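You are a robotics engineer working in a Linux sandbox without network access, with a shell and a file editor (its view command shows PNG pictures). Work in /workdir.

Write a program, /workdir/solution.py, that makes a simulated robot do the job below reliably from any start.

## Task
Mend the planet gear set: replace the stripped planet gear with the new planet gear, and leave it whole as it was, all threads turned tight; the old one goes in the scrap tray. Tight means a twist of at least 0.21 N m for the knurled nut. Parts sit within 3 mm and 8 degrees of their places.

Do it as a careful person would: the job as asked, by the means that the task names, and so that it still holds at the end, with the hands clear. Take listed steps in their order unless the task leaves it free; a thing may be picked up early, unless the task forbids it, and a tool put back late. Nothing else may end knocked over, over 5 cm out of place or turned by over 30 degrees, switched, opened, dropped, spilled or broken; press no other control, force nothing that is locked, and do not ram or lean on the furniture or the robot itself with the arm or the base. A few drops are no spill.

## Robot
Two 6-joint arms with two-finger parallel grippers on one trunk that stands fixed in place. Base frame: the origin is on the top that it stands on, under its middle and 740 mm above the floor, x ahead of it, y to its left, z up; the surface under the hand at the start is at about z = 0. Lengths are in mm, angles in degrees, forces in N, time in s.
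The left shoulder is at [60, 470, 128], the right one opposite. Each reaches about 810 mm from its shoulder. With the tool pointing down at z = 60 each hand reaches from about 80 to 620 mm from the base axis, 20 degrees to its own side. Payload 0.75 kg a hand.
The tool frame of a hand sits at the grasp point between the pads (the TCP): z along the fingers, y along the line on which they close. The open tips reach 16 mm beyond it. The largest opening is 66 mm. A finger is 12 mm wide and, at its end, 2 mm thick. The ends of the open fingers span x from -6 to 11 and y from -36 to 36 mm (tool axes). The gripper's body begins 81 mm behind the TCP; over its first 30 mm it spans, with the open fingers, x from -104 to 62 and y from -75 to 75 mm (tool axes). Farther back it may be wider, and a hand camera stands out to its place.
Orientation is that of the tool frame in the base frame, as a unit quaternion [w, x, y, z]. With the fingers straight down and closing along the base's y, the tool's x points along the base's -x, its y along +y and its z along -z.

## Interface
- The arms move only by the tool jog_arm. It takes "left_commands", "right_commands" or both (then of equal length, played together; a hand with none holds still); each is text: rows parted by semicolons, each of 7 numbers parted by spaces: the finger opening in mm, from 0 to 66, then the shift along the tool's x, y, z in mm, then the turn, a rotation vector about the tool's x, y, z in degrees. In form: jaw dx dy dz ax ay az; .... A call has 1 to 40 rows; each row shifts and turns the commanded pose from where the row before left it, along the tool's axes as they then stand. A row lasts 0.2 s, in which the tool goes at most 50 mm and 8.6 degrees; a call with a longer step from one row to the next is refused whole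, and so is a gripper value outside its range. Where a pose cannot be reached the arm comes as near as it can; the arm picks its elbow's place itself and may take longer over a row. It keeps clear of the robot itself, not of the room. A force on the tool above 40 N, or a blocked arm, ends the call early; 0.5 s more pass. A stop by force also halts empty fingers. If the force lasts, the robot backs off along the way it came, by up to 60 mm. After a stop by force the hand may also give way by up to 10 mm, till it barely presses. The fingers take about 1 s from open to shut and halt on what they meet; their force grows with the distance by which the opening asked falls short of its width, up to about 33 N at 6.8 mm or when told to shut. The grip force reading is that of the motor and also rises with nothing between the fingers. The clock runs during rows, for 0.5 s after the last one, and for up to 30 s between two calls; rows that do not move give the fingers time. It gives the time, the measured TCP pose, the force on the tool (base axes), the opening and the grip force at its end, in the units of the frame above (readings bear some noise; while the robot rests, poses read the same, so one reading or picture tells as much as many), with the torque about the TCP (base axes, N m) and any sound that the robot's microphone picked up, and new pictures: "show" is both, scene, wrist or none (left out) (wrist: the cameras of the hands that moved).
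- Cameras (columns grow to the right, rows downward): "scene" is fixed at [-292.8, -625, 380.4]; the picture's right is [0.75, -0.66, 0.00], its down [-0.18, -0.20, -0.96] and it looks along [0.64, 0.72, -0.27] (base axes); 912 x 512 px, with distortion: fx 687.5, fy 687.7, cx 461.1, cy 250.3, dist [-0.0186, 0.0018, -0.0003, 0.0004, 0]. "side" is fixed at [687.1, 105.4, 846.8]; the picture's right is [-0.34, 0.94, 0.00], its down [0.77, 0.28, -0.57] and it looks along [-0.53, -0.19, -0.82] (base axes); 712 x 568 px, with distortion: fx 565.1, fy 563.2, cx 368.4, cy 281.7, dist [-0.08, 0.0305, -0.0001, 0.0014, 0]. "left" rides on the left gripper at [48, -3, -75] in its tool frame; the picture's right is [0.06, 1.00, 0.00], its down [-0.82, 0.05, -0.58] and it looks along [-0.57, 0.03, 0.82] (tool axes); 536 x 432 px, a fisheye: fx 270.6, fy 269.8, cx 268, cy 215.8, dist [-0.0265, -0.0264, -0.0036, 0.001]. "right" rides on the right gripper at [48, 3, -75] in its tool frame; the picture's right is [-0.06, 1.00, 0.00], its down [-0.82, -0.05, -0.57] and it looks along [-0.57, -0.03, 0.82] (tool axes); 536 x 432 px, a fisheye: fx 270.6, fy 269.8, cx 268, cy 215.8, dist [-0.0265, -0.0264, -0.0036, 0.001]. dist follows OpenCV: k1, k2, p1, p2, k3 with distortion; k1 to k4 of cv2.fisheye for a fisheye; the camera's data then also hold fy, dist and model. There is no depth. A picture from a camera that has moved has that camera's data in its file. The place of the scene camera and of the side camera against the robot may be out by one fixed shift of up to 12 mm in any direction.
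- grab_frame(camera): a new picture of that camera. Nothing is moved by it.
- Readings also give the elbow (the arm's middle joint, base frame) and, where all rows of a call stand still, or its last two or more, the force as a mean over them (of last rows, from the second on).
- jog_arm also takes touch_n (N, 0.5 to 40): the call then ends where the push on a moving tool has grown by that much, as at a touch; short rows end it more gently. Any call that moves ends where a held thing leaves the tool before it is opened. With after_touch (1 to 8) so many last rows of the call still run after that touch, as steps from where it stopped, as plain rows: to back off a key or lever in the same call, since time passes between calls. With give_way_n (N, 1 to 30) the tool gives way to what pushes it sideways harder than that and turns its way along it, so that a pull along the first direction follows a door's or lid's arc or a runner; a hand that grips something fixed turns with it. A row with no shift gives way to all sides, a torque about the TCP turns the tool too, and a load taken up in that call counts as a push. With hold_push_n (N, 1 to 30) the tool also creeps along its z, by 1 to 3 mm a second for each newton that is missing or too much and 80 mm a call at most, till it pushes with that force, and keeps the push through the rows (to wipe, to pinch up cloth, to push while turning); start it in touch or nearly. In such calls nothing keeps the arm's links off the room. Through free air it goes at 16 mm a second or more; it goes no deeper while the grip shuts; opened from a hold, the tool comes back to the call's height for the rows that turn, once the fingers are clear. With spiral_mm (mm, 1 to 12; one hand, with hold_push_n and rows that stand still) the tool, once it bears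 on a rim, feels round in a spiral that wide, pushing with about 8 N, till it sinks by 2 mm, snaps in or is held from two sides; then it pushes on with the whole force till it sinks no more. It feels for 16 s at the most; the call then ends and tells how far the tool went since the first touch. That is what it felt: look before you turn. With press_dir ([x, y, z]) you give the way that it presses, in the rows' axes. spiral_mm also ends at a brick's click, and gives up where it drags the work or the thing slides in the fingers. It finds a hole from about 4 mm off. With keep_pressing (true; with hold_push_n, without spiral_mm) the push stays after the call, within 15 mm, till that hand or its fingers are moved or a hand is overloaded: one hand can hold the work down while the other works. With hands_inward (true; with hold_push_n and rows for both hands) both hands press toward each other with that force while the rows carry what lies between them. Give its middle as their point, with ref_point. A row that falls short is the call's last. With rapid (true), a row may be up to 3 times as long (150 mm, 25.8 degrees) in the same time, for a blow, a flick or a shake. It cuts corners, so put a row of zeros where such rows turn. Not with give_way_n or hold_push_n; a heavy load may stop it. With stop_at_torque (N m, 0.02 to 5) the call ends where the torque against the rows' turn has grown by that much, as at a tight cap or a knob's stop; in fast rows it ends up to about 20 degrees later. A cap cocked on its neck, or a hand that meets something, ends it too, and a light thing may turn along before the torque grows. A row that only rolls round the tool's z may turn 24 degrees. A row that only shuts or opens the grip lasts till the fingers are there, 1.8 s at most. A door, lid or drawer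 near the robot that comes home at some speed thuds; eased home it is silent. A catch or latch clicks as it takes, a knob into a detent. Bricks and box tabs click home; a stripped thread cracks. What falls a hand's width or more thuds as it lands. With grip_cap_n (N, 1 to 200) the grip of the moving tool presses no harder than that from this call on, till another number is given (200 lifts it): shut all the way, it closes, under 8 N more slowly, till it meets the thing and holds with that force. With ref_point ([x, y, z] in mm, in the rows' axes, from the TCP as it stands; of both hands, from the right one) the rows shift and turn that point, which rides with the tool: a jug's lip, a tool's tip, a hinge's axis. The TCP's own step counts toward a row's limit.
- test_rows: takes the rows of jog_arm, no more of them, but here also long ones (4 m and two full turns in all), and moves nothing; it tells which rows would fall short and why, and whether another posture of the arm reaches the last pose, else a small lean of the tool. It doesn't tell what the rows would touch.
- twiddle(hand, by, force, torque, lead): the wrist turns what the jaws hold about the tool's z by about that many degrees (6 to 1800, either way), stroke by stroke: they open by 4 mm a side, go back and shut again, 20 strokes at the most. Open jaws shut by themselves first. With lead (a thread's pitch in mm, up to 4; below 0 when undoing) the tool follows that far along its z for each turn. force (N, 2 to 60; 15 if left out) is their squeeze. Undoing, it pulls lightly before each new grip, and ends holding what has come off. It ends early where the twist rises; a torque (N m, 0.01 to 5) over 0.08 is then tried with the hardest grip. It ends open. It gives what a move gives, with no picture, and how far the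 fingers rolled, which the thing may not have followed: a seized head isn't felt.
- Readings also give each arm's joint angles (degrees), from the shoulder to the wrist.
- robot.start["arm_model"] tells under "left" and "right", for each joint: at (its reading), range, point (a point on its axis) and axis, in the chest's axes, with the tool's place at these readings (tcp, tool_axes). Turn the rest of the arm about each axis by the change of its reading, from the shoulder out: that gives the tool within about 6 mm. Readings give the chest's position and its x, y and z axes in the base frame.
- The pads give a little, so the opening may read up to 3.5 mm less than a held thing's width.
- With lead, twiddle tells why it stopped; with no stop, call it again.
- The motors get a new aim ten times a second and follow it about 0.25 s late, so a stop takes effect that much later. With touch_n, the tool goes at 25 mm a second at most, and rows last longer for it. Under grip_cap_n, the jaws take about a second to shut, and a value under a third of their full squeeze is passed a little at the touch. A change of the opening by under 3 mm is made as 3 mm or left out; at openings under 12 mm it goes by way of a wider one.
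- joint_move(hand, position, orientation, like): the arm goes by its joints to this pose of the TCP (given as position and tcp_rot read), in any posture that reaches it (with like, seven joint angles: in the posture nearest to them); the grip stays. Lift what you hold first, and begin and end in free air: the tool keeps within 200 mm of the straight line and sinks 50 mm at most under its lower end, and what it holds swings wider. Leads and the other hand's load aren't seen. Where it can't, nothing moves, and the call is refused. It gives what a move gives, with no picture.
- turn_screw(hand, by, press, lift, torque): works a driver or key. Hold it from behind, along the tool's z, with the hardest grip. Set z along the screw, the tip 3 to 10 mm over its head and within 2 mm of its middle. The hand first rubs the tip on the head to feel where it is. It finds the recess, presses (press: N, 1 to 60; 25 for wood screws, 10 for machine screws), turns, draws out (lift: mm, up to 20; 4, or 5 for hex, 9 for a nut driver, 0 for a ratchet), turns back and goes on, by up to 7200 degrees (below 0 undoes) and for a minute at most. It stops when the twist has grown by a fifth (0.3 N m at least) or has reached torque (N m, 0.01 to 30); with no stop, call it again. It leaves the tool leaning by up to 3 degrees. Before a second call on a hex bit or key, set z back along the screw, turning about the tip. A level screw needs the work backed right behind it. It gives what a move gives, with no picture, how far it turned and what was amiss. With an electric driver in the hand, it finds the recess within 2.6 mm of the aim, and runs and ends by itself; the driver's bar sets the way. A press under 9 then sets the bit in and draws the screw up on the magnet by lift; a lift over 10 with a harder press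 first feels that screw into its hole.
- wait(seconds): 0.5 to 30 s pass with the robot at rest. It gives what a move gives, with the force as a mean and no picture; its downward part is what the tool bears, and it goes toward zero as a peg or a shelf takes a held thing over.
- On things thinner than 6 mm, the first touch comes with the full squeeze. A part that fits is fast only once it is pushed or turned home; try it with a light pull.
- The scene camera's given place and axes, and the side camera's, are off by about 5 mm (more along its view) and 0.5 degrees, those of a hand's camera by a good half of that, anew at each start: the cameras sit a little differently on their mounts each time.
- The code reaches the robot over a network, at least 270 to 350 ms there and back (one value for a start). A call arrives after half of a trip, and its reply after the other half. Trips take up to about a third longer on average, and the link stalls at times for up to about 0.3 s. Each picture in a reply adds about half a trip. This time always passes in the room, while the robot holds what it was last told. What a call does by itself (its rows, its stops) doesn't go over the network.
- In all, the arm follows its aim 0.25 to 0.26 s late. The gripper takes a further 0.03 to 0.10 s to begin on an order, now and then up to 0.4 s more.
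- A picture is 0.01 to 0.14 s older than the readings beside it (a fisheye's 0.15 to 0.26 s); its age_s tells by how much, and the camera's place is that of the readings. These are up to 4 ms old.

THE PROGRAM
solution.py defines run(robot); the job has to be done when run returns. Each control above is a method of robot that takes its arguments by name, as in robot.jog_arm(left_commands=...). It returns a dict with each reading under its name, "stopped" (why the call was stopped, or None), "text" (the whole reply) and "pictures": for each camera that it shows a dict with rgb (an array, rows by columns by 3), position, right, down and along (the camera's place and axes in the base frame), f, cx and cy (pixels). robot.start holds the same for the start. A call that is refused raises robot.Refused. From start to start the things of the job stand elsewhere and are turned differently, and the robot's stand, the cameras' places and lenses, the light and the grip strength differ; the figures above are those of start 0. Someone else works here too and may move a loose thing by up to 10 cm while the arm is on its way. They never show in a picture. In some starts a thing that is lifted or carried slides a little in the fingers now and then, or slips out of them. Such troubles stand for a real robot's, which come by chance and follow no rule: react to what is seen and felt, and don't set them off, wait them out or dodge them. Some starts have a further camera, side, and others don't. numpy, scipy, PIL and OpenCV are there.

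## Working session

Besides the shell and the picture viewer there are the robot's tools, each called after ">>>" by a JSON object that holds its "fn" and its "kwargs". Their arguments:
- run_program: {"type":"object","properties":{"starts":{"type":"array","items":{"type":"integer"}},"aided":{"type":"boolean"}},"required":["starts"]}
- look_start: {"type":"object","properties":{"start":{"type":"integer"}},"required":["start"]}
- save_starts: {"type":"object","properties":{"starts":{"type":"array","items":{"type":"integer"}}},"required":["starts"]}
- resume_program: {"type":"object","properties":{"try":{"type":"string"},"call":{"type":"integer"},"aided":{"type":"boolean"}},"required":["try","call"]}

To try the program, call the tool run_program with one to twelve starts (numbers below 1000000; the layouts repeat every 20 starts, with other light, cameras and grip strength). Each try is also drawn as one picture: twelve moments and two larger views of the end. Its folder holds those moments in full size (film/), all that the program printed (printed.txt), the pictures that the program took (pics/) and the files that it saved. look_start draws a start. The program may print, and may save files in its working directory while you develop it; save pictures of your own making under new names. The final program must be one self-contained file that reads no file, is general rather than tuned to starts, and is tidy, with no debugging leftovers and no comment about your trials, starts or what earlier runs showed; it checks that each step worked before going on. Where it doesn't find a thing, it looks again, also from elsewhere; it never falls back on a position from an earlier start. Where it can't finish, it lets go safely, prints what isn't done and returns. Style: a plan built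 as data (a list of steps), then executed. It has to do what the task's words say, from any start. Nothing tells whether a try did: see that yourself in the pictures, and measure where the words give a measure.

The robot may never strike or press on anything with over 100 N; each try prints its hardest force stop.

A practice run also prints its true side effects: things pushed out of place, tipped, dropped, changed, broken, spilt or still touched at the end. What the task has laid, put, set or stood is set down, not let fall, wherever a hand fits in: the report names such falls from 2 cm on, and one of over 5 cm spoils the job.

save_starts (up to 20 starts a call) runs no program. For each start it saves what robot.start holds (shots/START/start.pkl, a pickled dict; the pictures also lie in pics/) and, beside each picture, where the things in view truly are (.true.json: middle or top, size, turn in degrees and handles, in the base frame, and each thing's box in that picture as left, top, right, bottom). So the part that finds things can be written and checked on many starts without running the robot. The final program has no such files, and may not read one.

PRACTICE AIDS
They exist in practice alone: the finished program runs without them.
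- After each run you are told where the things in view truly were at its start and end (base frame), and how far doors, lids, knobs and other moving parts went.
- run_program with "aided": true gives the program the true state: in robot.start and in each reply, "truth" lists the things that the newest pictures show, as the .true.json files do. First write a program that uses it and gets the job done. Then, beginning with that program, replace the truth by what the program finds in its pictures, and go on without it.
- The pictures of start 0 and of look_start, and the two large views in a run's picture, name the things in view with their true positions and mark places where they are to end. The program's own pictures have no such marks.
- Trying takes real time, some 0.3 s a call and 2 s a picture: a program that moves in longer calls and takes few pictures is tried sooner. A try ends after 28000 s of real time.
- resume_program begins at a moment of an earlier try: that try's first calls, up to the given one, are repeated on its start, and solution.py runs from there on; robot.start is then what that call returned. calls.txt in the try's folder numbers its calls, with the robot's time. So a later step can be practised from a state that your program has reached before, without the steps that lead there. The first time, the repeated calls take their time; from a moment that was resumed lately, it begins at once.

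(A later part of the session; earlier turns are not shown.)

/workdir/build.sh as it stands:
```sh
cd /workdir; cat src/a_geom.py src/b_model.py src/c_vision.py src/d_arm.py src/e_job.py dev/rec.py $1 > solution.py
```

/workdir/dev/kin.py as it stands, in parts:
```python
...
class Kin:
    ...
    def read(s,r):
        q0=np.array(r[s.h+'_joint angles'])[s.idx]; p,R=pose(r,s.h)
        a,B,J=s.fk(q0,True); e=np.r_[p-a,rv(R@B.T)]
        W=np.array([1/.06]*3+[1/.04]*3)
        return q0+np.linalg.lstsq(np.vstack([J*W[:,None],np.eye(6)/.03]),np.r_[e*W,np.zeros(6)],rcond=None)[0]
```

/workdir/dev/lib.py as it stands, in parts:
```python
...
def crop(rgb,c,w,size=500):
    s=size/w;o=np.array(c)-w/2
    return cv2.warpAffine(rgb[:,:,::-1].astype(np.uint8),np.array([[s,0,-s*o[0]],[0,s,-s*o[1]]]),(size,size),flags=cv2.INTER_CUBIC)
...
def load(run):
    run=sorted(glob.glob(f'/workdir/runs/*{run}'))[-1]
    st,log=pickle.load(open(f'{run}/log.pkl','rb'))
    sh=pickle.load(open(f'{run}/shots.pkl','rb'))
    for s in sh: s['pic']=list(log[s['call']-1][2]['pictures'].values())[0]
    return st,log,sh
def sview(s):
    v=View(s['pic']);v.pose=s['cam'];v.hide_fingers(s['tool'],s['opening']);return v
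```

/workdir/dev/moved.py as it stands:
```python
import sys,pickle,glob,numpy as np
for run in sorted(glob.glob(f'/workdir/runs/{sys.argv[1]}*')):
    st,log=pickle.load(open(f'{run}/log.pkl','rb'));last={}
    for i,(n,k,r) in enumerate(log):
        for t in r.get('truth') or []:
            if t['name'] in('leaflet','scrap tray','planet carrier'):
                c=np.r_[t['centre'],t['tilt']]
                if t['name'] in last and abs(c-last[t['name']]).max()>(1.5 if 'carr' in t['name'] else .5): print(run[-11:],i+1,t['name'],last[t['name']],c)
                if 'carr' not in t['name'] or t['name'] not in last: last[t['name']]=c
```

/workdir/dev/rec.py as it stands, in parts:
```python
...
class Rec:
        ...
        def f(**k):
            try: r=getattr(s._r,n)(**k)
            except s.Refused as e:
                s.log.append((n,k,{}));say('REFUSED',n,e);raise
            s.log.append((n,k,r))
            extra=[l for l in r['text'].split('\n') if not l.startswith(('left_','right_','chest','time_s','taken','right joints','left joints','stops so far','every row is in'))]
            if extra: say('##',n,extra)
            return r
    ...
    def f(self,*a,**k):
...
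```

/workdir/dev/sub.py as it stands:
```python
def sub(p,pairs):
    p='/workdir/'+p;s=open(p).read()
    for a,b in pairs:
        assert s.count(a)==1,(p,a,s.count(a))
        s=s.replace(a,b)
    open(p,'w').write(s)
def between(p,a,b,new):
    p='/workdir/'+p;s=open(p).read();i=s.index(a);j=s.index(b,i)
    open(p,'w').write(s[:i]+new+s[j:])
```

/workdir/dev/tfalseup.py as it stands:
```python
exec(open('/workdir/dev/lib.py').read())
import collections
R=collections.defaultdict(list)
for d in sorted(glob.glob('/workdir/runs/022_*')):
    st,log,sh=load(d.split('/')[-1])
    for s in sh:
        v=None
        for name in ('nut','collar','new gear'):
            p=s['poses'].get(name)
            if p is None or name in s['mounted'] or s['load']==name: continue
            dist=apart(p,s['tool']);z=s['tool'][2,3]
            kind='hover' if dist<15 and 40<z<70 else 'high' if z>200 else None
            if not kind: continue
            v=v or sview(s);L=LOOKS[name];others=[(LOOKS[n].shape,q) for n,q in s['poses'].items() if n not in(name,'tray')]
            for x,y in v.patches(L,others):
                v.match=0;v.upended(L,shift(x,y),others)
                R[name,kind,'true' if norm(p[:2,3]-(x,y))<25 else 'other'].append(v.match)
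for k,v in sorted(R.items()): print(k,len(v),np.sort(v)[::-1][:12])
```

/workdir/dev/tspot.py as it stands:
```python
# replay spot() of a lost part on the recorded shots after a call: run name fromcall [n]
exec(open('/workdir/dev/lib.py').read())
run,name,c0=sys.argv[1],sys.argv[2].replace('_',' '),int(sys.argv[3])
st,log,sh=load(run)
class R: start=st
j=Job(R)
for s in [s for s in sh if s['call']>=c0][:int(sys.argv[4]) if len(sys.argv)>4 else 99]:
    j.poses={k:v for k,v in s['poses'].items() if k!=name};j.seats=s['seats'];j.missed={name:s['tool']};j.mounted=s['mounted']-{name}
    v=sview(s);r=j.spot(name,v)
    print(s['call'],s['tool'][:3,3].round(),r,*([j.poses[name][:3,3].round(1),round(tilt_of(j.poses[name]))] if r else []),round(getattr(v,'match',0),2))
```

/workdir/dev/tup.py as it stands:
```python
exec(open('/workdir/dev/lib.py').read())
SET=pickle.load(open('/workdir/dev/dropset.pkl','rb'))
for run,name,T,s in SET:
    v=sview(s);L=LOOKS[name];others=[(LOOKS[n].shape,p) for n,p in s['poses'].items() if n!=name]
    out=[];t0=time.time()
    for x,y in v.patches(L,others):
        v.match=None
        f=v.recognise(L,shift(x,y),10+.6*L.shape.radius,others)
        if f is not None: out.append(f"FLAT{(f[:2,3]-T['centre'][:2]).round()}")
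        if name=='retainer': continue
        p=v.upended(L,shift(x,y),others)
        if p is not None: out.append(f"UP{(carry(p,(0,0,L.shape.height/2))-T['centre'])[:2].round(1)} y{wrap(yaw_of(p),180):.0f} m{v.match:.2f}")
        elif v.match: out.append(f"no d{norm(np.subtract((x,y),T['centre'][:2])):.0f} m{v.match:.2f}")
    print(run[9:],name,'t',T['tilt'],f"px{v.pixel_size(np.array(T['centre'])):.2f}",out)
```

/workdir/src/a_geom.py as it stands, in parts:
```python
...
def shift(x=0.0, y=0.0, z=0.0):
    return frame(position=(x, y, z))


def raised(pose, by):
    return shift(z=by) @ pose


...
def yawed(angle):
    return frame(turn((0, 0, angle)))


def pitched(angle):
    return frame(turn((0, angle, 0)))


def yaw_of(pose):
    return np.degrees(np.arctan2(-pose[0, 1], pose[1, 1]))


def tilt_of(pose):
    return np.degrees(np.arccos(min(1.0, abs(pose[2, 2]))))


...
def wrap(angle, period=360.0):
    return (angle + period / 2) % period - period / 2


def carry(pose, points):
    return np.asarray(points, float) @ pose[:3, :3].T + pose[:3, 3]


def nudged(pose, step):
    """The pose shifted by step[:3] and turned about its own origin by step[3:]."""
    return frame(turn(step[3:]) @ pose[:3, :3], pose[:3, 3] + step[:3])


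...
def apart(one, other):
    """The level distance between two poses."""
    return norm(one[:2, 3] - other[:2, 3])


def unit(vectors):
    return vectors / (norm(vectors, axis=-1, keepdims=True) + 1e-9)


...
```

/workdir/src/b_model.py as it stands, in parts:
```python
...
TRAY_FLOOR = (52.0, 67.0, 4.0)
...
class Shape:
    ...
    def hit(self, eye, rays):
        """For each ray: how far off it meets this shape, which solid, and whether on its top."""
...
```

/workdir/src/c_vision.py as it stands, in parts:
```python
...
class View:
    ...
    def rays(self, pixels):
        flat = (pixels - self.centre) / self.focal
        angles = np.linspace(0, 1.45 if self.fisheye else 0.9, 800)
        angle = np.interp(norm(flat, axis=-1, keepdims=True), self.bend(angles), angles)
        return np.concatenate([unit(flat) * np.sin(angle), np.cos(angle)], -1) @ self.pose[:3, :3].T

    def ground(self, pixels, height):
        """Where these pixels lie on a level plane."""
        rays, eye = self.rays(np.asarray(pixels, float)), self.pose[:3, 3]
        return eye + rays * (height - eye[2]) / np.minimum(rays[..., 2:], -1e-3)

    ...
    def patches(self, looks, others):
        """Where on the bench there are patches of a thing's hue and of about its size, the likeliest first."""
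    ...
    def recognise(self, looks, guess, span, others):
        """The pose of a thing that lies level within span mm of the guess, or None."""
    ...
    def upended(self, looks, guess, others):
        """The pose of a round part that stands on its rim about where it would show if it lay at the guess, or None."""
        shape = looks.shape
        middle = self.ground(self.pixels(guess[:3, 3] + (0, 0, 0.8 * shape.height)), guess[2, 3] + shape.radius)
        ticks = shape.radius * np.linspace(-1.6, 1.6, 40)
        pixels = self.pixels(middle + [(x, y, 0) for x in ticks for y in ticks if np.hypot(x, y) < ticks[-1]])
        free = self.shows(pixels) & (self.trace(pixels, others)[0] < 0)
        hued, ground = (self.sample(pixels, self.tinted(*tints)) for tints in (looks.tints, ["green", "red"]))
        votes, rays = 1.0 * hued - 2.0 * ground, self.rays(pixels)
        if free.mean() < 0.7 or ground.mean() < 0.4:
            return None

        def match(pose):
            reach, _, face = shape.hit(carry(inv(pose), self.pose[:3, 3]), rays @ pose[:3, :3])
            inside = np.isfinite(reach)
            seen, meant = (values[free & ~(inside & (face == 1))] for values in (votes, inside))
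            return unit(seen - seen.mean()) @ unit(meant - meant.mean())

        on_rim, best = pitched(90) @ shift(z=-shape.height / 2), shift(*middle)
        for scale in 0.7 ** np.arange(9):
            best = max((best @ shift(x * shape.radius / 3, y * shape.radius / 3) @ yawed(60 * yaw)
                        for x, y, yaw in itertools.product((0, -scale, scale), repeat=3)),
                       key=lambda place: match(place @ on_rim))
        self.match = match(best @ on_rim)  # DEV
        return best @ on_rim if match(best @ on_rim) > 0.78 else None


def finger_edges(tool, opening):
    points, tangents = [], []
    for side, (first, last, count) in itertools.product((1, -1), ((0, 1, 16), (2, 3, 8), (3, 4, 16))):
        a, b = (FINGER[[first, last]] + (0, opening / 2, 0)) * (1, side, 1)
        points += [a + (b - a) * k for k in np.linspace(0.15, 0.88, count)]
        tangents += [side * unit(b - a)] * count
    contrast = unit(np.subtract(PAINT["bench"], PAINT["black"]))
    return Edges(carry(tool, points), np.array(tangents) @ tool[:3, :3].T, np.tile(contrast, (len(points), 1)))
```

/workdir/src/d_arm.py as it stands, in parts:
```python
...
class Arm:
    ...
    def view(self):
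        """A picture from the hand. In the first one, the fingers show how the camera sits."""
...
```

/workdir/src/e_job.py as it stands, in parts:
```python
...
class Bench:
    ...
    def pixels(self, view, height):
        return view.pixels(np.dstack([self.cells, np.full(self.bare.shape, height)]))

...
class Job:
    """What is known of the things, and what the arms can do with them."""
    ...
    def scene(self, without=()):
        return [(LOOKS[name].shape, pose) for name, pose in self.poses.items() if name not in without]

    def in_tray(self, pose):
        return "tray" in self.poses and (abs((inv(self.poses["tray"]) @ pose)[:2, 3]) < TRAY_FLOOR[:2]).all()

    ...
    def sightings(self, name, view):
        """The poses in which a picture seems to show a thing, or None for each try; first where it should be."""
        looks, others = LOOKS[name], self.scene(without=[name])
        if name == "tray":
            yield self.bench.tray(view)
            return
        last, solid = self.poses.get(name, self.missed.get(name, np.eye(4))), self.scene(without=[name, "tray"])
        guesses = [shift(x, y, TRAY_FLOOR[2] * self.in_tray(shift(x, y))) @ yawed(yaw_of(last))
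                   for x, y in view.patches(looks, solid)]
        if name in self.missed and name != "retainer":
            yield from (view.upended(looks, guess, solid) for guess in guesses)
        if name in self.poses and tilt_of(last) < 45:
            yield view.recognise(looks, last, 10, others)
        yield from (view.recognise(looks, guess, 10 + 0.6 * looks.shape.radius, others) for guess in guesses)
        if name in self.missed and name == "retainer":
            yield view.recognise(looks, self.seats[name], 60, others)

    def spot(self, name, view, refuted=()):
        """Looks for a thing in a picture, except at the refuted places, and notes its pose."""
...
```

```bash
cd /workdir && python - <<'E'
exec(open('dev/sub.py').read())
between('src/c_vision.py','        def match(pose):','def finger_edges','''        def match(pose):
            """How well what faces up has the part's hue, and what lies around has not. Steep sides mirror the bench."""
            reach, which, face = shape.hit(carry(inv(pose), self.pose[:3, 3]), rays @ pose[:3, :3])
            inside = np.isfinite(reach)
            telling = free & (~inside | (which == 0) & (face == (tilt_of(pose) < 45)))
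            seen, meant = votes[telling], inside[telling]
            return unit(seen - seen.mean()) @ unit(meant - meant.mean())

        def fitted(pose):
            for scale in 0.7 ** np.arange(9):
                pose = max((nudged(pose, np.r_[x * shape.radius / 3, y * shape.radius / 3, 0, 0, 0, 60 * yaw])
                            for x, y, yaw in itertools.product((0, -scale, scale), repeat=3)),
                           key=lambda centred: match(centred @ shift(z=-shape.height / 2)))
            return pose @ shift(z=-shape.height / 2)

        on_rim, flat = fitted(shift(*middle) @ pitched(90)), fitted(raised(guess, shape.height / 2))
        self.match, self.flat = match(on_rim), match(flat)  # DEV
        return on_rim if match(on_rim) > max(0.78, match(flat)) else None


''')
sub('dev/tfalseup.py',[("v.match=0;","v.match=v.flat=0;"),(".append(v.match)",".append((v.match,v.flat))"),("np.sort(v)[::-1][:12]","' '.join('%.2f/%.2f'%x for x in sorted(v,key=lambda x:x[1]-x[0]) if x[0]>.7)[:150]")])
sub('dev/tup.py',[('y{wrap(yaw_of(p),180):.0f} m{v.match:.2f}','m{v.match:.2f}/{v.flat:.2f}'),('''.0f} m{v.match:.2f}")''','''.0f} m{v.match:.2f}/{v.flat:.2f}")''')])
sub('dev/tspot.py',[("round(getattr(v,'match',0),2)","'%.2f/%.2f'%(getattr(v,'match',0),getattr(v,'flat',0))")])
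E
python dev/tfalseup.py & python dev/tup.py | grep -E "^(7|3|0|19) " | grep -o "^[0-9]* \|[UPno]* *[d\[][^']*m[0-9./]*" | tr '\n' ' '; wait; echo;python dev/tspot.py 019_start7 collar 13 2;  python dev/tspot.py 017_start7 collar 13 2; python dev/tspot.py 023_start13 old_gear 178 3
```

```text
7  no d152 m0.67/0.97 7  UP[-1.2 -4.7] m0.91/0.71 7  UP[-3.1 -4.1] m0.88/0.60 7  UP[-1.7 -4.3] m0.88/0.59 7  UP[-1.4 -4.9] m0.91/0.76 7  UP[-2.  -4.3] m0.91/0.65 7  UP[-1.8 -4.8] m0.90/0.69 19  no d188 m0.55/0.96 19  no d189 m0.49/0.94 19  no d188 m0.53/0.97 19  no d42 m0.66/0.96 19  no d42 m0.56/0.95 19  no d42 m0.52/0.95 19  no d42 m0.64/0.95 19  no d42 m0.52/0.95 19  no d42 m0.51/0.95 19  no d42 m0.77/0.98 no d221 m0.20/0.23 19  no d7 m0.78/0.92 19  no d8 m0.79/0.97 19  no d10 m0.87/0.97 19  19  no d9 m0.88/0.96 19  no d9 m0.79/0.90 3  UP[0.2 7.6] m0.90/0.74 3  UP[0.7 8.1] m0.91/0.68 3  UP[1.1 8.2] m0.87/0.60 3  UP[0.7 7.3] m0.91/0.68 3  UP[0.4 7.4] m0.93/0.71 3  UP[-0.6  7. ] m0.89/0.62 0  no d2 m0.61/0.90 0  no d2 m0.56/0.89 0  no d2 m0.67/0.92 0  no d2 m0.58/0.96 0  no d2 m0.65/0.96 0  no d2 m0.64/0.97 ('collar', 'high', 'other') 5 
('collar', 'high', 'true') 8 0.93/0.94 0.91/0.93 0.91/0.97 0.88/0.96 0.84/0.95 0.84/0.98
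('collar', 'hover', 'other') 12 0.86/0.43 0.86/0.53 0.90/0.60 0.92/0.66 0.83/0.64 0.78/0.61 0.71/0.63
('collar', 'hover', 'true') 24 0.80/0.98 0.79/0.98 0.78/0.97 0.78/0.98 0.78/0.97 0.78/0.98 0.78/0.98 0.78/0.99 0.78/0.99 0.77/0.98 0.77/0.98 0.77/0.99 0.76/0.98 0.77/0.99 0.75/0.97 
('new gear', 'high', 'other') 40 
('new gear', 'high', 'true') 8 0.92/0.98 0.90/0.98 0.86/0.97 0.85/0.98 0.85/0.98 0.77/0.97
('new gear', 'hover', 'other') 22 0.76/1.00
('new gear', 'hover', 'true') 24 0.71/0.97 0.70/0.98
('nut', 'high', 'other') 29 
('nut', 'high', 'true') 7 0.93/0.94 0.94/0.95 0.93/0.94 0.94/0.95 0.95/0.96 0.92/0.95 0.92/0.96
('nut', 'hover', 'other') 66 0.86/0.40 0.89/0.61
('nut', 'hover', 'true') 30 0.98/0.63 0.98/0.65 0.82/0.96 0.81/0.97 0.82/0.98 0.79/0.96 0.80/0.97 0.80/0.97 0.80/0.98 0.79/0.96 0.80/0.98 0.80/0.98 0.81/0.99 0.80/0.98 0.78/0.98 

13 [339. -76. 221.] True [351.1 -22.8  10.5] 90 0.90/0.71
17 [352. -15.  55.] True [351.2 -22.9  10.5] 90 0.96/0.81
13 [339. -76. 220.] True [351.6 -23.   10.5] 90 0.91/0.75
17 [353. -17.  51.] True [351.1 -22.9  10.5] 90 0.96/0.84
180 [182. 192. 221.] True [182.3 223.7  26.5] 90 0.97/0.52
182 [179. 192. 219.] True [182.9 207.9  26.5] 90 0.96/0.57
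185 [182. 191. 221.] True [181.9 223.4  26.5] 90 0.97/0.55
```

```bash
cd /workdir && python - <<'E'
exec(open('dev/sub.py').read())
between('src/e_job.py','        last, solid = self.poses.get(name, self.missed','        if name in self.missed and name == "retainer"','''        last, solid = self.poses.get(name, self.missed.get(name, np.eye(4))), self.scene(without=[name, "tray"])
        guesses = [shift(x, y, TRAY_FLOOR[2] * self.in_tray(shift(x, y))) @ yawed(yaw_of(last))
                   for x, y in view.patches(looks, solid)]
        if name in self.poses:
            guesses = [last] * int(tilt_of(last) < 45) + sorted(guesses, key=lambda guess: apart(guess, last) > 30)
        for guess in guesses:
            if name in self.missed and name != "retainer":
                yield view.upended(looks, guess, solid)
            yield view.recognise(looks, guess, 10 + 0.6 * looks.shape.radius * (guess is not last), others)
''')
E
cat > dev/tlost.py <<'E'
# with each loose part declared lost: what does spot() return, in hover and high views? also with the true place refuted
exec(open('/workdir/dev/lib.py').read())
import collections
R=collections.Counter();ims=[]
for d in sorted(glob.glob('/workdir/runs/022_*'))[int(sys.argv[1])::2]:
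    st,log,sh=load(d.split('/')[-1])
    class Rb: start=st
    j=Job(Rb)
    for s in sh:
        v=None
        for name in ('nut','collar','new gear'):
            p=s['poses'].get(name)
            if p is None or name in s['mounted'] or s['load']==name: continue
            dist=apart(p,s['tool']);z=s['tool'][2,3]
            kind='hover' if dist<15 and 40<z<70 else 'high' if z>200 else None
            if not kind: continue
            v=v or sview(s)
            for ref in ([],[p]):
                j.poses={k:q for k,q in s['poses'].items() if k!=name};j.seats=s['seats'];j.missed={name:p}
                r=j.spot(name,v,ref);q=j.poses.get(name)
                res='none' if not r else ('true' if apart(p,q)<25 else 'other')+('UP' if tilt_of(q)>45 else '')
                R[name,kind,len(ref),res]+=1
                if res.startswith('other') and ref:
                    im=crop(v.rgb,v.pixels(q[:3,3]),140,200);cv2.putText(im,name+res[5:],(2,14),0,.5,(255,0,255));cv2.circle(im,(100,100),3,(255,0,255));ims.append(im)
print(sorted(R.items()))
pickle.dump(ims,open(f'/tmp/ims{sys.argv[1]}.pkl','wb'))
E
python dev/tlost.py 0 & python dev/tlost.py 1; wait; cat dev/mont.py; python - <<'E'
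import pickle,numpy as np,cv2
ims=pickle.load(open('/tmp/ims0.pkl','rb'))+pickle.load(open('/tmp/ims1.pkl','rb'))
print(len(ims));ims+=[ims[0]*0]*(-len(ims)%6)
cv2.imwrite('/tmp/f.png',np.vstack([np.hstack(ims[i:i+6]) for i in range(0,len(ims),6)]))
E
```

```text
[(('collar', 'high', 0, 'none'), 1), (('collar', 'high', 0, 'true'), 2), (('collar', 'high', 1, 'none'), 3), (('collar', 'hover', 0, 'otherUP'), 1), (('collar', 'hover', 0, 'true'), 11), (('collar', 'hover', 1, 'none'), 9), (('collar', 'hover', 1, 'otherUP'), 3), (('new gear', 'high', 0, 'none'), 3), (('new gear', 'high', 0, 'true'), 3), (('new gear', 'high', 1, 'none'), 6), (('new gear', 'hover', 0, 'true'), 6), (('new gear', 'hover', 1, 'none'), 6), (('nut', 'high', 0, 'none'), 1), (('nut', 'high', 0, 'true'), 2), (('nut', 'high', 1, 'none'), 3), (('nut', 'hover', 0, 'true'), 12), (('nut', 'hover', 1, 'none'), 11), (('nut', 'hover', 1, 'otherUP'), 1)]
[(('collar', 'high', 0, 'none'), 1), (('collar', 'high', 0, 'true'), 4), (('collar', 'high', 1, 'none'), 5), (('collar', 'hover', 0, 'true'), 12), (('collar', 'hover', 1, 'none'), 11), (('collar', 'hover', 1, 'otherUP'), 1), (('new gear', 'high', 0, 'none'), 2), (('new gear', 'high', 0, 'true'), 4), (('new gear', 'high', 1, 'none'), 6), (('new gear', 'hover', 0, 'other'), 2), (('new gear', 'hover', 0, 'true'), 6), (('new gear', 'hover', 1, 'none'), 6), (('new gear', 'hover', 1, 'other'), 2), (('nut', 'high', 0, 'true'), 5), (('nut', 'high', 1, 'none'), 5), (('nut', 'hover', 0, 'true'), 16), (('nut', 'hover', 0, 'trueUP'), 1), (('nut', 'hover', 1, 'none'), 16), (('nut', 'hover', 1, 'otherUP'), 1)]
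import cv2,sys,numpy as np
def montage(ims,cols,path,labels=None):
    h=max(i.shape[0] for i in ims); w=max(i.shape[1] for i in ims)
    rows=(len(ims)+cols-1)//cols
    out=np.zeros((rows*h,cols*w,3),np.uint8)
    for k,i in enumerate(ims):
        if i.ndim==2: i=cv2.cvtColor(i,cv2.COLOR_GRAY2BGR)
        r,c=divmod(k,cols); out[r*h:r*h+i.shape[0],c*w:c*w+i.shape[1]]=i
        if labels: cv2.putText(out,str(labels[k]),(c*w+3,r*h+14),cv2.FONT_HERSHEY_SIMPLEX,0.5,(0,255,255),1,cv2.LINE_AA)
    cv2.imwrite(path,out)
8
```

View /tmp/f.png

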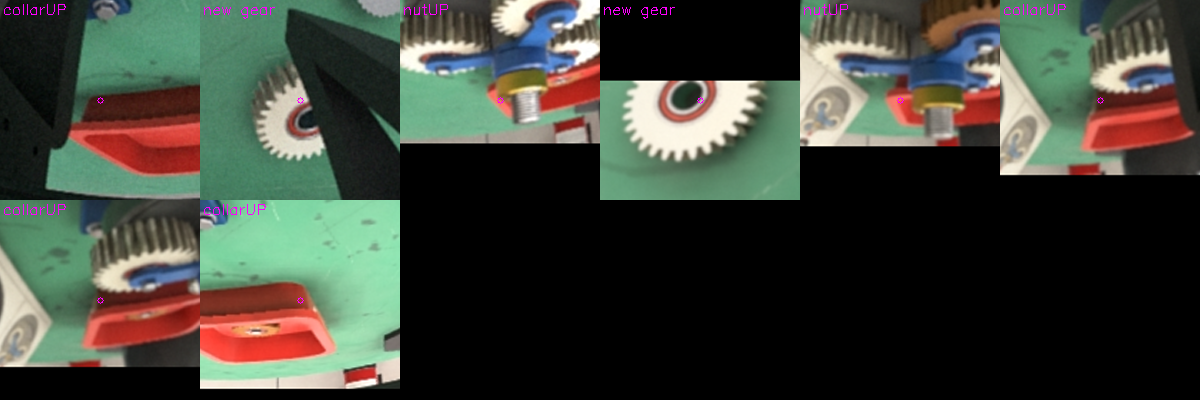

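```bash
cd /workdir && python - <<'E'
exec(open('dev/sub.py').read())
sub('src/c_vision.py',[("if free.mean() < 0.7 or ground.mean() < 0.4:","if free.mean() < 0.7 or ground.mean() < 0.4 or rays[:, 2].mean() > -0.6:")])
E
python dev/tlost.py 0 | grep -o "([^()]*other[^()]*), [0-9]*" & python dev/tlost.py 1 | grep -o "([^()]*other[^()]*), [0-9]*"; wait; sh build.sh
```

```text
('new gear', 'hover', 0, 'other'), 2
('new gear', 'hover', 1, 'other'), 2
```

>>> {"fn": "run_program", "kwargs": {"starts": [81,82,85,87,88,90,91,97,86,93,94,95], "aided": true}}

```text
start 81: the program ran to its end; ended at 731 s after 355 calls; force stops 0; side effects: none; picture: runs/024_start81/film.png
truly, at the start (base frame, mm): planet gear middle [334.0, -80.0, 53.0], turned -90.0 degrees; planet gear middle [283.0, -51.0, 53.0], turned -90.0 degrees; planet gear middle [118.0, -125.0, 7.0], turned 105.0 degrees; gear retainer middle [308.0, -80.0, 67.0], turned -90.0 degrees; brass collar middle [300.0, -80.0, 78.0], turned -90.0 degrees; knurled nut middle [300.0, -80.0, 89.0], turned -90.0 degrees; stripped planet gear middle [283.0, -110.0, 53.0], turned -90.0 degrees; scrap scrap tray top [280.0, 150.0, 4.0], turned -90.0 degrees; leaflet middle [479.0, -208.0, 133.0], turned -92.0 degrees; scrap tray middle [280.0, 150.0, 18.0], turned -90.0 degrees; planet carrier middle [300.0, -80.0, 55.0], turned -90.0 degrees
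truly, at the end (base frame, mm): planet gear middle [334.0, -81.0, 53.0], turned -91.0 degrees; planet gear middle [283.0, -51.0, 53.0], turned -91.0 degrees; planet gear middle [282.0, -109.0, 53.0], turned 119.0 degrees; gear retainer middle [309.0, -81.0, 67.0], turned -92.0 degrees; brass collar middle [300.0, -80.0, 78.0], turned -92.0 degrees; knurled nut middle [300.0, -80.0, 89.0], turned 55.0 degrees; stripped planet gear middle [280.0, 146.0, 11.0], turned -37.0 degrees; scrap scrap tray top [280.0, 150.0, 4.0], turned -90.0 degrees; scrap tray middle [280.0, 150.0, 18.0], turned -90.0 degrees; leaflet middle [479.0, -208.0, 133.0], turned -92.0 degrees; planet carrier middle [300.0, -80.0, 55.0], turned -91.0 degrees
The gear set is mended.

start 82: the program ran to its end; ended at 740 s after 360 calls; force stops 0; side effects: none; picture: runs/024_start82/film.png
truly, at the start (base frame, mm): planet gear middle [184.0, 20.0, 53.0], turned -90.0 degrees; planet gear middle [133.0, 49.0, 53.0], turned -90.0 degrees; planet gear middle [101.0, -199.0, 7.0], turned -79.0 degrees; gear retainer middle [159.0, 20.0, 67.0], turned -90.0 degrees; brass collar middle [150.0, 20.0, 78.0], turned -90.0 degrees; knurled nut middle [150.0, 20.0, 89.0], turned -90.0 degrees; stripped planet gear middle [133.0, -9.0, 53.0], turned -90.0 degrees; scrap scrap tray top [130.0, 250.0, 4.0], turned -90.0 degrees; leaflet middle [392.0, 66.0, 133.0], turned -92.0 degrees; scrap tray middle [130.0, 250.0, 18.0], turned -90.0 degrees; planet carrier middle [150.0, 20.0, 55.0], turned -90.0 degrees
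truly, at the end (base frame, mm): planet gear middle [184.0, 19.0, 53.0], turned -91.0 degrees; planet gear middle [134.0, 49.0, 53.0], turned -91.0 degrees; planet gear middle [133.0, -9.0, 53.0], turned -82.0 degrees; gear retainer middle [159.0, 20.0, 67.0], turned -92.0 degrees; brass collar middle [150.0, 20.0, 78.0], turned -97.0 degrees; knurled nut middle [150.0, 20.0, 89.0], turned 72.0 degrees; stripped planet gear middle [131.0, 247.0, 11.0], turned 171.0 degrees; scrap scrap tray top [130.0, 250.0, 4.0], turned -90.0 degrees; scrap tray middle [130.0, 250.0, 18.0], turned -90.0 degrees; leaflet middle [392.0, 66.0, 133.0], turned -92.0 degrees; planet carrier middle [150.0, 20.0, 55.0], turned -91.0 degrees
The gear set is mended.

start 85: the program ran to its end; ended at 697 s after 343 calls; force stops 0; side effects: none; picture: runs/024_start85/film.png
truly, at the start (base frame, mm): planet gear middle [184.0, 20.0, 53.0], turned -90.0 degrees; planet gear middle [133.0, 49.0, 53.0], turned -90.0 degrees; planet gear middle [215.0, -110.0, 7.0], turned -74.0 degrees; gear retainer middle [158.0, 20.0, 67.0], turned -90.0 degrees; brass collar middle [150.0, 20.0, 78.0], turned -90.0 degrees; knurled nut middle [150.0, 20.0, 89.0], turned -90.0 degrees; stripped planet gear middle [133.0, -9.0, 53.0], turned -90.0 degrees; scrap scrap tray top [130.0, 250.0, 4.0], turned -90.0 degrees; leaflet middle [443.0, 71.0, 133.0], turned -100.0 degrees; planet carrier middle [150.0, 20.0, 55.0], turned -90.0 degrees; scrap tray middle [130.0, 250.0, 18.0], turned -90.0 degrees
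truly, at the end (base frame, mm): planet gear middle [184.0, 19.0, 53.0], turned -91.0 degrees; planet gear middle [133.0, 49.0, 53.0], turned -91.0 degrees; planet gear middle [132.0, -9.0, 53.0], turned -45.0 degrees; gear retainer middle [159.0, 19.0, 67.0], turned -92.0 degrees; brass collar middle [150.0, 20.0, 78.0], turned -107.0 degrees; knurled nut middle [150.0, 20.0, 89.0], turned -128.0 degrees; stripped planet gear middle [133.0, 250.0, 11.0], turned -149.0 degrees; scrap scrap tray top [130.0, 250.0, 4.0], turned -90.0 degrees; scrap tray middle [130.0, 250.0, 18.0], turned -90.0 degrees; leaflet middle [443.0, 71.0, 133.0], turned -100.0 degrees; planet carrier middle [150.0, 20.0, 55.0], turned -91.0 degrees
The gear set is mended.

start 87: the program ran to its end; ended at 745 s after 373 calls; force stops 0; side effects: none; picture: runs/024_start87/film.png
truly, at the start (base frame, mm): planet gear middle [334.0, -80.0, 53.0], turned -90.0 degrees; planet gear middle [283.0, -51.0, 53.0], turned -90.0 degrees; planet gear middle [106.0, -149.0, 7.0], turned 81.0 degrees; gear retainer middle [308.0, -80.0, 67.0], turned -90.0 degrees; brass collar middle [300.0, -80.0, 78.0], turned -90.0 degrees; knurled nut middle [300.0, -80.0, 89.0], turned -90.0 degrees; stripped planet gear middle [283.0, -110.0, 53.0], turned -90.0 degrees; scrap scrap tray top [280.0, 150.0, 4.0], turned -90.0 degrees; planet carrier middle [300.0, -80.0, 55.0], turned -90.0 degrees; scrap tray middle [280.0, 150.0, 18.0], turned -90.0 degrees; leaflet middle [562.0, -6.0, 133.0], turned -105.0 degrees
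truly, at the end (base frame, mm): planet gear middle [334.0, -81.0, 53.0], turned -91.0 degrees; planet gear middle [283.0, -50.0, 53.0], turned -91.0 degrees; planet gear middle [282.0, -109.0, 53.0], turned 95.0 degrees; gear retainer middle [309.0, -80.0, 67.0], turned -92.0 degrees; brass collar middle [300.0, -80.0, 78.0], turned -92.0 degrees; knurled nut middle [300.0, -80.0, 89.0], turned 56.0 degrees; stripped planet gear middle [283.0, 146.0, 11.0], turned -38.0 degrees; scrap scrap tray top [280.0, 150.0, 4.0], turned -90.0 degrees; scrap tray middle [280.0, 150.0, 18.0], turned -90.0 degrees; planet carrier middle [300.0, -80.0, 55.0], turned -91.0 degrees
The gear set is mended.

start 88: the program ran to its end; ended at 705 s after 333 calls; force stops 0; side effects: none; picture: runs/024_start88/film.png
truly, at the start (base frame, mm): planet gear middle [184.0, 20.0, 53.0], turned -90.0 degrees; planet gear middle [133.0, 49.0, 53.0], turned -90.0 degrees; planet gear middle [190.0, -115.0, 7.0], turned 58.0 degrees; gear retainer middle [158.0, 20.0, 67.0], turned -90.0 degrees; brass collar middle [150.0, 20.0, 78.0], turned -90.0 degrees; knurled nut middle [150.0, 20.0, 89.0], turned -90.0 degrees; stripped planet gear middle [133.0, -9.0, 53.0], turned -90.0 degrees; scrap scrap tray top [130.0, 250.0, 4.0], turned -90.0 degrees; leaflet middle [432.0, -60.0, 133.0], turned -94.0 degrees; planet carrier middle [150.0, 20.0, 55.0], turned -90.0 degrees; scrap tray middle [130.0, 250.0, 18.0], turned -90.0 degrees
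truly, at the end (base frame, mm): planet gear middle [184.0, 20.0, 53.0], turned -91.0 degrees; planet gear middle [134.0, 50.0, 53.0], turned -91.0 degrees; planet gear middle [132.0, -9.0, 53.0], turned 87.0 degrees; gear retainer middle [159.0, 20.0, 67.0], turned -92.0 degrees; brass collar middle [150.0, 20.0, 78.0], turned -91.0 degrees; knurled nut middle [150.0, 20.0, 89.0], turned 113.0 degrees; stripped planet gear middle [132.0, 248.0, 11.0], turned -149.0 degrees; scrap scrap tray top [130.0, 250.0, 4.0], turned -90.0 degrees; scrap tray middle [130.0, 250.0, 18.0], turned -90.0 degrees; planet carrier middle [150.0, 20.0, 55.0], turned -91.0 degrees; leaflet middle [432.0, -60.0, 133.0], turned -94.0 degrees
The gear set is mended.

start 90: the program ran to its end; ended at 734 s after 344 calls; force stops 0; side effects: none; picture: runs/024_start90/film.png
truly, at the start (base frame, mm): planet gear middle [184.0, 20.0, 53.0], turned -90.0 degrees; planet gear middle [133.0, 49.0, 53.0], turned -90.0 degrees; planet gear middle [86.0, -145.0, 7.0], turned 90.0 degrees; gear retainer middle [159.0, 20.0, 67.0], turned -90.0 degrees; brass collar middle [150.0, 20.0, 78.0], turned -90.0 degrees; knurled nut middle [150.0, 20.0, 89.0], turned -90.0 degrees; stripped planet gear middle [133.0, -9.0, 53.0], turned -90.0 degrees; scrap scrap tray top [130.0, 250.0, 4.0], turned -90.0 degrees; leaflet middle [381.0, 108.0, 133.0], turned -97.0 degrees; planet carrier middle [150.0, 20.0, 55.0], turned -90.0 degrees; scrap tray middle [130.0, 250.0, 18.0], turned -90.0 degrees
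truly, at the end (base frame, mm): planet gear middle [184.0, 19.0, 53.0], turned -91.0 degrees; planet gear middle [134.0, 50.0, 53.0], turned -91.0 degrees; planet gear middle [133.0, -9.0, 53.0], turned 105.0 degrees; gear retainer middle [158.0, 20.0, 67.0], turned -92.0 degrees; brass collar middle [150.0, 20.0, 78.0], turned -111.0 degrees; knurled nut middle [150.0, 20.0, 89.0], turned 95.0 degrees; stripped planet gear middle [131.0, 247.0, 11.0], turned 180.0 degrees; scrap scrap tray top [130.0, 250.0, 4.0], turned -90.0 degrees; scrap tray middle [130.0, 250.0, 18.0], turned -90.0 degrees; leaflet middle [381.0, 108.0, 133.0], turned -97.0 degrees; planet carrier middle [150.0, 20.0, 55.0], turned -91.0 degrees
The gear set is mended.

start 91: the program ran to its end; ended at 840 s after 404 calls; force stops 0; side effects: none; picture: runs/024_start91/film.png
truly, at the start (base frame, mm): planet gear middle [184.0, 20.0, 53.0], turned -90.0 degrees; planet gear middle [133.0, 49.0, 53.0], turned -90.0 degrees; planet gear middle [248.0, -127.0, 7.0], turned -76.0 degrees; gear retainer middle [159.0, 20.0, 67.0], turned -90.0 degrees; brass collar middle [150.0, 20.0, 78.0], turned -90.0 degrees; knurled nut middle [150.0, 20.0, 89.0], turned -90.0 degrees; stripped planet gear middle [133.0, -9.0, 53.0], turned -90.0 degrees; scrap scrap tray top [130.0, 250.0, 4.0], turned -90.0 degrees; leaflet middle [398.0, -101.0, 133.0], turned -92.0 degrees; planet carrier middle [150.0, 20.0, 55.0], turned -90.0 degrees; scrap tray middle [130.0, 250.0, 18.0], turned -90.0 degrees
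truly, at the end (base frame, mm): planet gear middle [184.0, 19.0, 53.0], turned -91.0 degrees; planet gear middle [134.0, 49.0, 53.0], turned -91.0 degrees; planet gear middle [133.0, -9.0, 53.0], turned -88.0 degrees; gear retainer middle [158.0, 20.0, 67.0], turned -92.0 degrees; brass collar middle [150.0, 20.0, 78.0], turned -105.0 degrees; knurled nut middle [150.0, 20.0, 89.0], turned 164.0 degrees; stripped planet gear middle [132.0, 249.0, 11.0], turned -147.0 degrees; scrap scrap tray top [130.0, 250.0, 4.0], turned -90.0 degrees; scrap tray middle [130.0, 250.0, 18.0], turned -90.0 degrees; leaflet middle [398.0, -101.0, 133.0], turned -92.0 degrees; planet carrier middle [150.0, 20.0, 55.0], turned -91.0 degrees
Trouble when trying to take the retainer off: stopped in row 6 (right hand): the held thing left the tool; the commanded pose is now the measured one
Trouble when trying to put the stripped gear in the scrap tray: the old gear sticks
The gear set is mended.

start 97: the program ran to its end; ended at 749 s after 360 calls; force stops 0; side effects: none; picture: runs/024_start97/film.png
truly, at the start (base frame, mm): planet gear middle [334.0, 20.0, 53.0], turned -90.0 degrees; planet gear middle [283.0, 49.0, 53.0], turned -90.0 degrees; planet gear middle [122.0, -219.0, 7.0], turned 176.0 degrees; gear retainer middle [309.0, 20.0, 67.0], turned -90.0 degrees; brass collar middle [300.0, 20.0, 78.0], turned -90.0 degrees; knurled nut middle [300.0, 20.0, 89.0], turned -90.0 degrees; stripped planet gear middle [283.0, -10.0, 53.0], turned -90.0 degrees; scrap scrap tray top [280.0, 250.0, 4.0], turned -90.0 degrees; planet carrier middle [300.0, 20.0, 55.0], turned -90.0 degrees; scrap tray middle [280.0, 250.0, 18.0], turned -90.0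 degrees; leaflet middle [540.0, 34.0, 133.0], turned -109.0 degrees
truly, at the end (base frame, mm): planet gear middle [334.0, 19.0, 53.0], turned -91.0 degrees; planet gear middle [284.0, 50.0, 53.0], turned -91.0 degrees; planet gear middle [282.0, -9.0, 53.0], turned 159.0 degrees; gear retainer middle [309.0, 19.0, 67.0], turned -92.0 degrees; brass collar middle [300.0, 20.0, 78.0], turned -170.0 degrees; knurled nut middle [300.0, 20.0, 89.0], turned 131.0 degrees; stripped planet gear middle [281.0, 248.0, 11.0], turned -150.0 degrees; scrap scrap tray top [280.0, 250.0, 4.0], turned -90.0 degrees; scrap tray middle [280.0, 250.0, 18.0], turned -90.0 degrees; planet carrier middle [300.0, 20.0, 55.0], turned -91.0 degrees; leaflet middle [540.0, 34.0, 133.0], turned -109.0 degrees
The gear set is mended.

start 86: the program ran to its end; ended at 810 s after 398 calls; force stops 0; side effects: none; picture: runs/024_start86/film.png
truly, at the start (base frame, mm): planet gear middle [184.0, 20.0, 53.0], turned -90.0 degrees; planet gear middle [133.0, 49.0, 53.0], turned -90.0 degrees; planet gear middle [258.0, -247.0, 7.0], turned 96.0 degrees; gear retainer middle [159.0, 20.0, 67.0], turned -90.0 degrees; brass collar middle [150.0, 20.0, 78.0], turned -90.0 degrees; knurled nut middle [150.0, 20.0, 89.0], turned -90.0 degrees; stripped planet gear middle [133.0, -9.0, 53.0], turned -90.0 degrees; scrap scrap tray top [130.0, 250.0, 4.0], turned -90.0 degrees; leaflet middle [353.0, 97.0, 133.0], turned -82.0 degrees; planet carrier middle [150.0, 20.0, 55.0], turned -90.0 degrees; scrap tray middle [130.0, 250.0, 18.0], turned -90.0 degrees
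truly, at the end (base frame, mm): planet gear middle [184.0, 20.0, 53.0], turned -89.0 degrees; planet gear middle [134.0, 49.0, 53.0], turned -91.0 degrees; planet gear middle [133.0, -9.0, 53.0], turned 112.0 degrees; gear retainer middle [159.0, 20.0, 67.0], turned -92.0 degrees; brass collar middle [150.0, 19.0, 78.0], turned -106.0 degrees; knurled nut middle [150.0, 20.0, 89.0], turned 12.0 degrees; stripped planet gear middle [134.0, 249.0, 11.0], turned -151.0 degrees; scrap scrap tray top [130.0, 250.0, 4.0], turned -90.0 degrees; scrap tray middle [130.0, 250.0, 18.0], turned -90.0 degrees; leaflet middle [356.0, 98.0, 133.0], turned -81.0 degrees; planet carrier middle [150.0, 20.0, 55.0], turned -91.0 degrees
Trouble when trying to unscrew the nut: stopped in row 15 (right hand): the held thing left the tool; the commanded pose is now the measured one
Trouble when trying to put the stripped gear in the scrap tray: the old gear sticks
The gear set is mended.

start 93: the program ran to its end; ended at 689 s after 337 calls; force stops 0; side effects: none; picture: runs/024_start93/film.png
truly, at the start (base frame, mm): planet gear middle [234.0, -30.0, 53.0], turned -90.0 degrees; planet gear middle [183.0, -1.0, 53.0], turned -90.0 degrees; planet gear middle [266.0, -191.0, 7.0], turned -92.0 degrees; gear retainer middle [208.0, -30.0, 67.0], turned -90.0 degrees; brass collar middle [200.0, -30.0, 78.0], turned -90.0 degrees; knurled nut middle [200.0, -30.0, 89.0], turned -90.0 degrees; stripped planet gear middle [183.0, -59.0, 53.0], turned -90.0 degrees; scrap scrap tray top [180.0, 200.0, 4.0], turned -90.0 degrees; leaflet middle [467.0, -111.0, 133.0], turned -86.0 degrees; planet carrier middle [200.0, -30.0, 55.0], turned -90.0 degrees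; scrap tray middle [180.0, 200.0, 18.0], turned -90.0 degrees
truly, at the end (base frame, mm): planet gear middle [234.0, -31.0, 53.0], turned -91.0 degrees; planet gear middle [184.0, 0.0, 53.0], turned -91.0 degrees; planet gear middle [183.0, -59.0, 53.0], turned -49.0 degrees; gear retainer middle [209.0, -30.0, 67.0], turned -92.0 degrees; brass collar middle [200.0, -30.0, 78.0], turned -81.0 degrees; knurled nut middle [200.0, -30.0, 89.0], turned 73.0 degrees; stripped planet gear middle [181.0, 198.0, 11.0], turned -144.0 degrees; scrap scrap tray top [180.0, 200.0, 4.0], turned -90.0 degrees; scrap tray middle [180.0, 200.0, 18.0], turned -90.0 degrees; leaflet middle [467.0, -111.0, 133.0], turned -86.0 degrees; planet carrier middle [200.0, -30.0, 55.0], turned -91.0 degrees
The gear set is mended.

start 94: the program ran to its end; ended at 719 s after 353 calls; force stops 0; side effects: none; picture: runs/024_start94/film.png
truly, at the start (base frame, mm): planet gear middle [334.0, 20.0, 53.0], turned -90.0 degrees; planet gear middle [283.0, 49.0, 53.0], turned -90.0 degrees; planet gear middle [241.0, -248.0, 7.0], turned -58.0 degrees; gear retainer middle [309.0, 20.0, 67.0], turned -90.0 degrees; brass collar middle [300.0, 20.0, 78.0], turned -90.0 degrees; knurled nut middle [300.0, 20.0, 89.0], turned -90.0 degrees; stripped planet gear middle [283.0, -10.0, 53.0], turned -90.0 degrees; scrap scrap tray top [280.0, 250.0, 4.0], turned -90.0 degrees; planet carrier middle [300.0, 20.0, 55.0], turned -90.0 degrees; scrap tray middle [280.0, 250.0, 18.0], turned -90.0 degrees; leaflet middle [548.0, 7.0, 133.0], turned -89.0 degrees
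truly, at the end (base frame, mm): planet gear middle [334.0, 19.0, 53.0], turned -91.0 degrees; planet gear middle [283.0, 50.0, 53.0], turned -91.0 degrees; planet gear middle [282.0, -9.0, 53.0], turned -13.0 degrees; gear retainer middle [309.0, 20.0, 67.0], turned -92.0 degrees; brass collar middle [300.0, 20.0, 78.0], turned -47.0 degrees; knurled nut middle [300.0, 20.0, 89.0], turned 115.0 degrees; stripped planet gear middle [281.0, 247.0, 11.0], turned 179.0 degrees; scrap scrap tray top [280.0, 250.0, 4.0], turned -90.0 degrees; scrap tray middle [280.0, 250.0, 18.0], turned -90.0 degrees; planet carrier middle [300.0, 20.0, 55.0], turned -91.0 degrees
The gear set is mended.

start 95: the program ran to its end; ended at 721 s after 364 calls; force stops 0; side effects: none; picture: runs/024_start95/film.png
truly, at the start (base frame, mm): planet gear middle [184.0, -30.0, 53.0], turned -90.0 degrees; planet gear middle [133.0, -1.0, 53.0], turned -90.0 degrees; planet gear middle [123.0, -190.0, 7.0], turned 145.0 degrees; gear retainer middle [158.0, -30.0, 67.0], turned -90.0 degrees; brass collar middle [150.0, -30.0, 78.0], turned -90.0 degrees; knurled nut middle [150.0, -30.0, 89.0], turned -90.0 degrees; stripped planet gear middle [133.0, -59.0, 53.0], turned -90.0 degrees; scrap scrap tray top [130.0, 200.0, 4.0], turned -90.0 degrees; leaflet middle [424.0, -90.0, 133.0], turned -103.0 degrees; planet carrier middle [150.0, -30.0, 55.0], turned -90.0 degrees; scrap tray middle [130.0, 200.0, 18.0], turned -90.0 degrees
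truly, at the end (base frame, mm): planet gear middle [184.0, -31.0, 53.0], turned -90.0 degrees; planet gear middle [134.0, 0.0, 53.0], turned -91.0 degrees; planet gear middle [133.0, -59.0, 53.0], turned 157.0 degrees; gear retainer middle [158.0, -30.0, 67.0], turned -92.0 degrees; brass collar middle [150.0, -30.0, 78.0], turned -95.0 degrees; knurled nut middle [150.0, -30.0, 89.0], turned 121.0 degrees; stripped planet gear middle [132.0, 198.0, 11.0], turned -150.0 degrees; scrap scrap tray top [130.0, 200.0, 4.0], turned -90.0 degrees; scrap tray middle [130.0, 200.0, 18.0], turned -90.0 degrees; leaflet middle [424.0, -90.0, 133.0], turned -103.0 degrees; planet carrier middle [150.0, -30.0, 55.0], turned -91.0 degrees
The gear set is mended.
```

```bash
cd /workdir && for s in 91 86; do n=$(grep -n "sticks" runs/024_start$s/trace.txt | head -1 | cut -d: -f1); sed -n "$((n-17)),$((n))p" runs/024_start$s/trace.txt | cut -c1-170; echo; done; python dev/moved.py 024;  grep -m1 TROUBLE runs/024_start86/trace.txt
```

```text
176   look [ 0.2 -0.3 0.3 0.1 -0. -0. ] 0.87 569
177   move l[-17.6 -29.3 62. ] y60 t0.6 o56.8 g0 F[-0. 3. -4.] q0.03 miss [-1.7 -1.6 -3.2] 
178   move l[-16.9 -29.2 61.8] y60 t0.3 o56.8 g0 F[ 0. -4. -4.] q0.01 miss [-1. -1.5 -3.4] 
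179   move l[-15.8 -29. 61.9] y60 t0.3 o56.8 g0 F[-0. -6. -2.] q-0.05 miss [ 0.1 -1.2 -3.3] 
180   move l[-15.9 -29. 61.9] y60 t0.3 o56.8 g0 F[ 0. -4. -2.] q-0.04 miss [ 0. -1.2 -3.3] 
181   jaw 0 l[-16.3 -28.1 62.2] y60 t0.2 o43.2 g33 F[ 1. -4. 0.] q-0.00 T[-17. -29. 53.] y-90 t0 f46
182   push l[-16.6 -27.6 65.2] y60 t0.7 o43.2 g34 F[ 0. 1. -6.] q-0.01 miss [-0.3 0.5 -5.9] T[-17. -29. 55.] y-90 t0 f48
183   look [-0. -0.2 -0.1 -0.1 0.1 -0. ] 0.90 351
184   push l[-16.4 -28.3 63.2] y60 t0.3 o43.2 g33 F[ 2. -7. 1.] q-0.00 miss [-0.1 -0.2 1.1] T[-17. -30. 54.] y-90 t0 f47
185   push l[-16.7 -27.8 63.3] y60 t0.5 o43.2 g33 F[ 0. -4. -6.] q-0.00 miss [-0.5 0.3 -7.8] T[-17. -29. 54.] y-90 t0 f47
186   look [ 0.1 -0. 0.1 -0. -0. 0. ] 0.92 355
187   push l[-16.6 -27.8 62. ] y60 t0.1 o43.2 g33 F[ 2. -11. 3.] q-0.01 miss [-0.3 0.4 -0.1] T[-17. -29. 53.] y-90 t0 f45
188   push l[-16.6 -28.1 67.4] y60 t0.5 o43.2 g33 F[-0. 3. -4.] q-0.00 miss [-0.3 0. -3.7] T[-17. -29. 58.] y-90 t0 f51
189   look [-0.1 0.1 -0. -0. 0. 0. ] 0.90 352
190   push l[-16.9 -27.8 72.3] y60 t0.5 o43.2 g33 F[ 2. -4. -8.] q-0.01 miss [-0.6 0.3 -7.7] T[-17. -29. 63.] y-90 t0 f56
191   look [ 0.1 -0. 0.1 -0. 0. 0. ] 0.88 364
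192   push l[-16.7 -28.3 62.1] y60 t0.4 o43.2 g33 F[ 0. -4. 15.] q0.03 miss [-0.5 -0.2 -0. ] T[-17. -30. 53.] y-90 t0 f46
192   TROUBLE pick_up the old gear sticks l[-16.7 -28.3 62.1] y60 t0.4 o43.2 g33 F[ 0. -4. 15.] q0.03 T[-17. -30. 53.] y-90 t0 f46

165   look [ 0.2 0.2 -0.1 0. -0.1 0.1] 0.84 557
166   move l[-16.7 -28.1 63.5] y60 t0.2 o57.1 g0 F[ 1. 4. -5.] q-0.01 miss [-0.9 -0.4 -1.9] 
167   move l[-16. -26.6 61.6] y60 t0.4 o57.1 g0 F[ 1. -8. -2.] q-0.05 miss [-0.2 1.1 -3.8] 
168   move l[-17.2 -27.9 63.3] y60 t0.2 o57.1 g0 F[-0. 2. -5.] q-0.02 miss [-1.4 -0.2 -2.1] 
169   move l[-16.4 -28.6 64.2] y60 t0.3 o57.1 g0 F[-0. 4. -4.] q0.02 miss [-0.6 -0.8 -1.2] 
170   jaw 0 l[-15.7 -28.6 64.5] y60 t0.2 o42.9 g32 F[ 1. -7. 0.] q-0.00 T[-16. -30. 53.] y-91 t0 f46
171   push l[-16.1 -28.6 69.3] y60 t0.6 o42.9 g32 F[ 1. 1. -6.] q-0.06 miss [-0.4 -0. -4.1] T[-17. -30. 57.] y-91 t0 f50
172   look [-0. -0.1 -0.1 -0. -0.1 0. ] 0.86 342
173   push l[-15.8 -28.2 74.6] y60 t1.0 o42.9 g33 F[ 1. -0. -6.] q-0.02 miss [-0.1 0.4 -7.6] T[-17. -30. 63.] y-91 t1 f55
174   look [-0.1 -0.1 0.1 0. -0. -0. ] 0.87 379
175   push l[-16. -28.6 64.7] y60 t0.5 o42.9 g33 F[1. 0. 6.] q-0.01 miss [-0.3 -0.1 0.1] T[-17. -30. 53.] y-91 t0 f45
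176   push l[-16.2 -28. 68.5] y60 t0.9 o42.9 g33 F[-0. 1. -5.] q-0.05 miss [-0.4 0.6 -4.9] T[-17. -29. 56.] y-91 t1 f49
177   look [ 0. -0.2 -0.1 -0. -0.1 -0. ] 0.86 347
178   push l[-15.9 -28.7 64.4] y60 t0.4 o42.9 g33 F[ 1. -11. 2.] q-0.01 miss [-0.2 -0.1 -0.2] T[-17. -30. 53.] y-91 t0 f45
179   push l[-16.3 -28.3 67.1] y60 t0.9 o42.9 g34 F[ 0. -2. -7.] q-0.01 miss [-0.6 0.3 -6.3] T[-17. -29. 55.] y-91 t1 f48
180   look [-0. 0.2 -0.1 0. -0. -0. ] 0.91 359
181   push l[-16.2 -28.7 63.9] y60 t0.3 o42.9 g33 F[ 1. -10. 3.] q-0.04 miss [-0.4 -0.2 -0.6] T[-17. -30. 53.] y-91 t0 f45
181   TROUBLE pick_up the old gear sticks l[-16.2 -28.7 63.9] y60 t0.3 o42.9 g33 F[ 1. -10. 3.] q-0.04 T[-17. -30. 53.] y-91 t0 f45

024_start86 298 leaflet [353.  97. 133.   0.] [355.  97. 133.   0.]
024_start86 301 leaflet [355.  97. 133.   0.] [355.  98. 133.   0.]
024_start86 304 leaflet [355.  98. 133.   0.] [356.  98. 133.   0.]
024_start95 287 planet carrier [150. -30.  55.   0.] [150. -31.  61.   2.]
024_start95 288 planet carrier [150. -30.  55.   0.] [150. -31.  61.   2.]
95   TROUBLE lay_down stopped in row 15 (right hand): the held thing left the tool; the commanded pose is now the measured one r[ -0.3 -44.5 122.1] y172 t0.2 o0.0 g26 F[-2. -6. -2.] q-0.04 T[106. -28. 6.] y-100 t180 f0
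```

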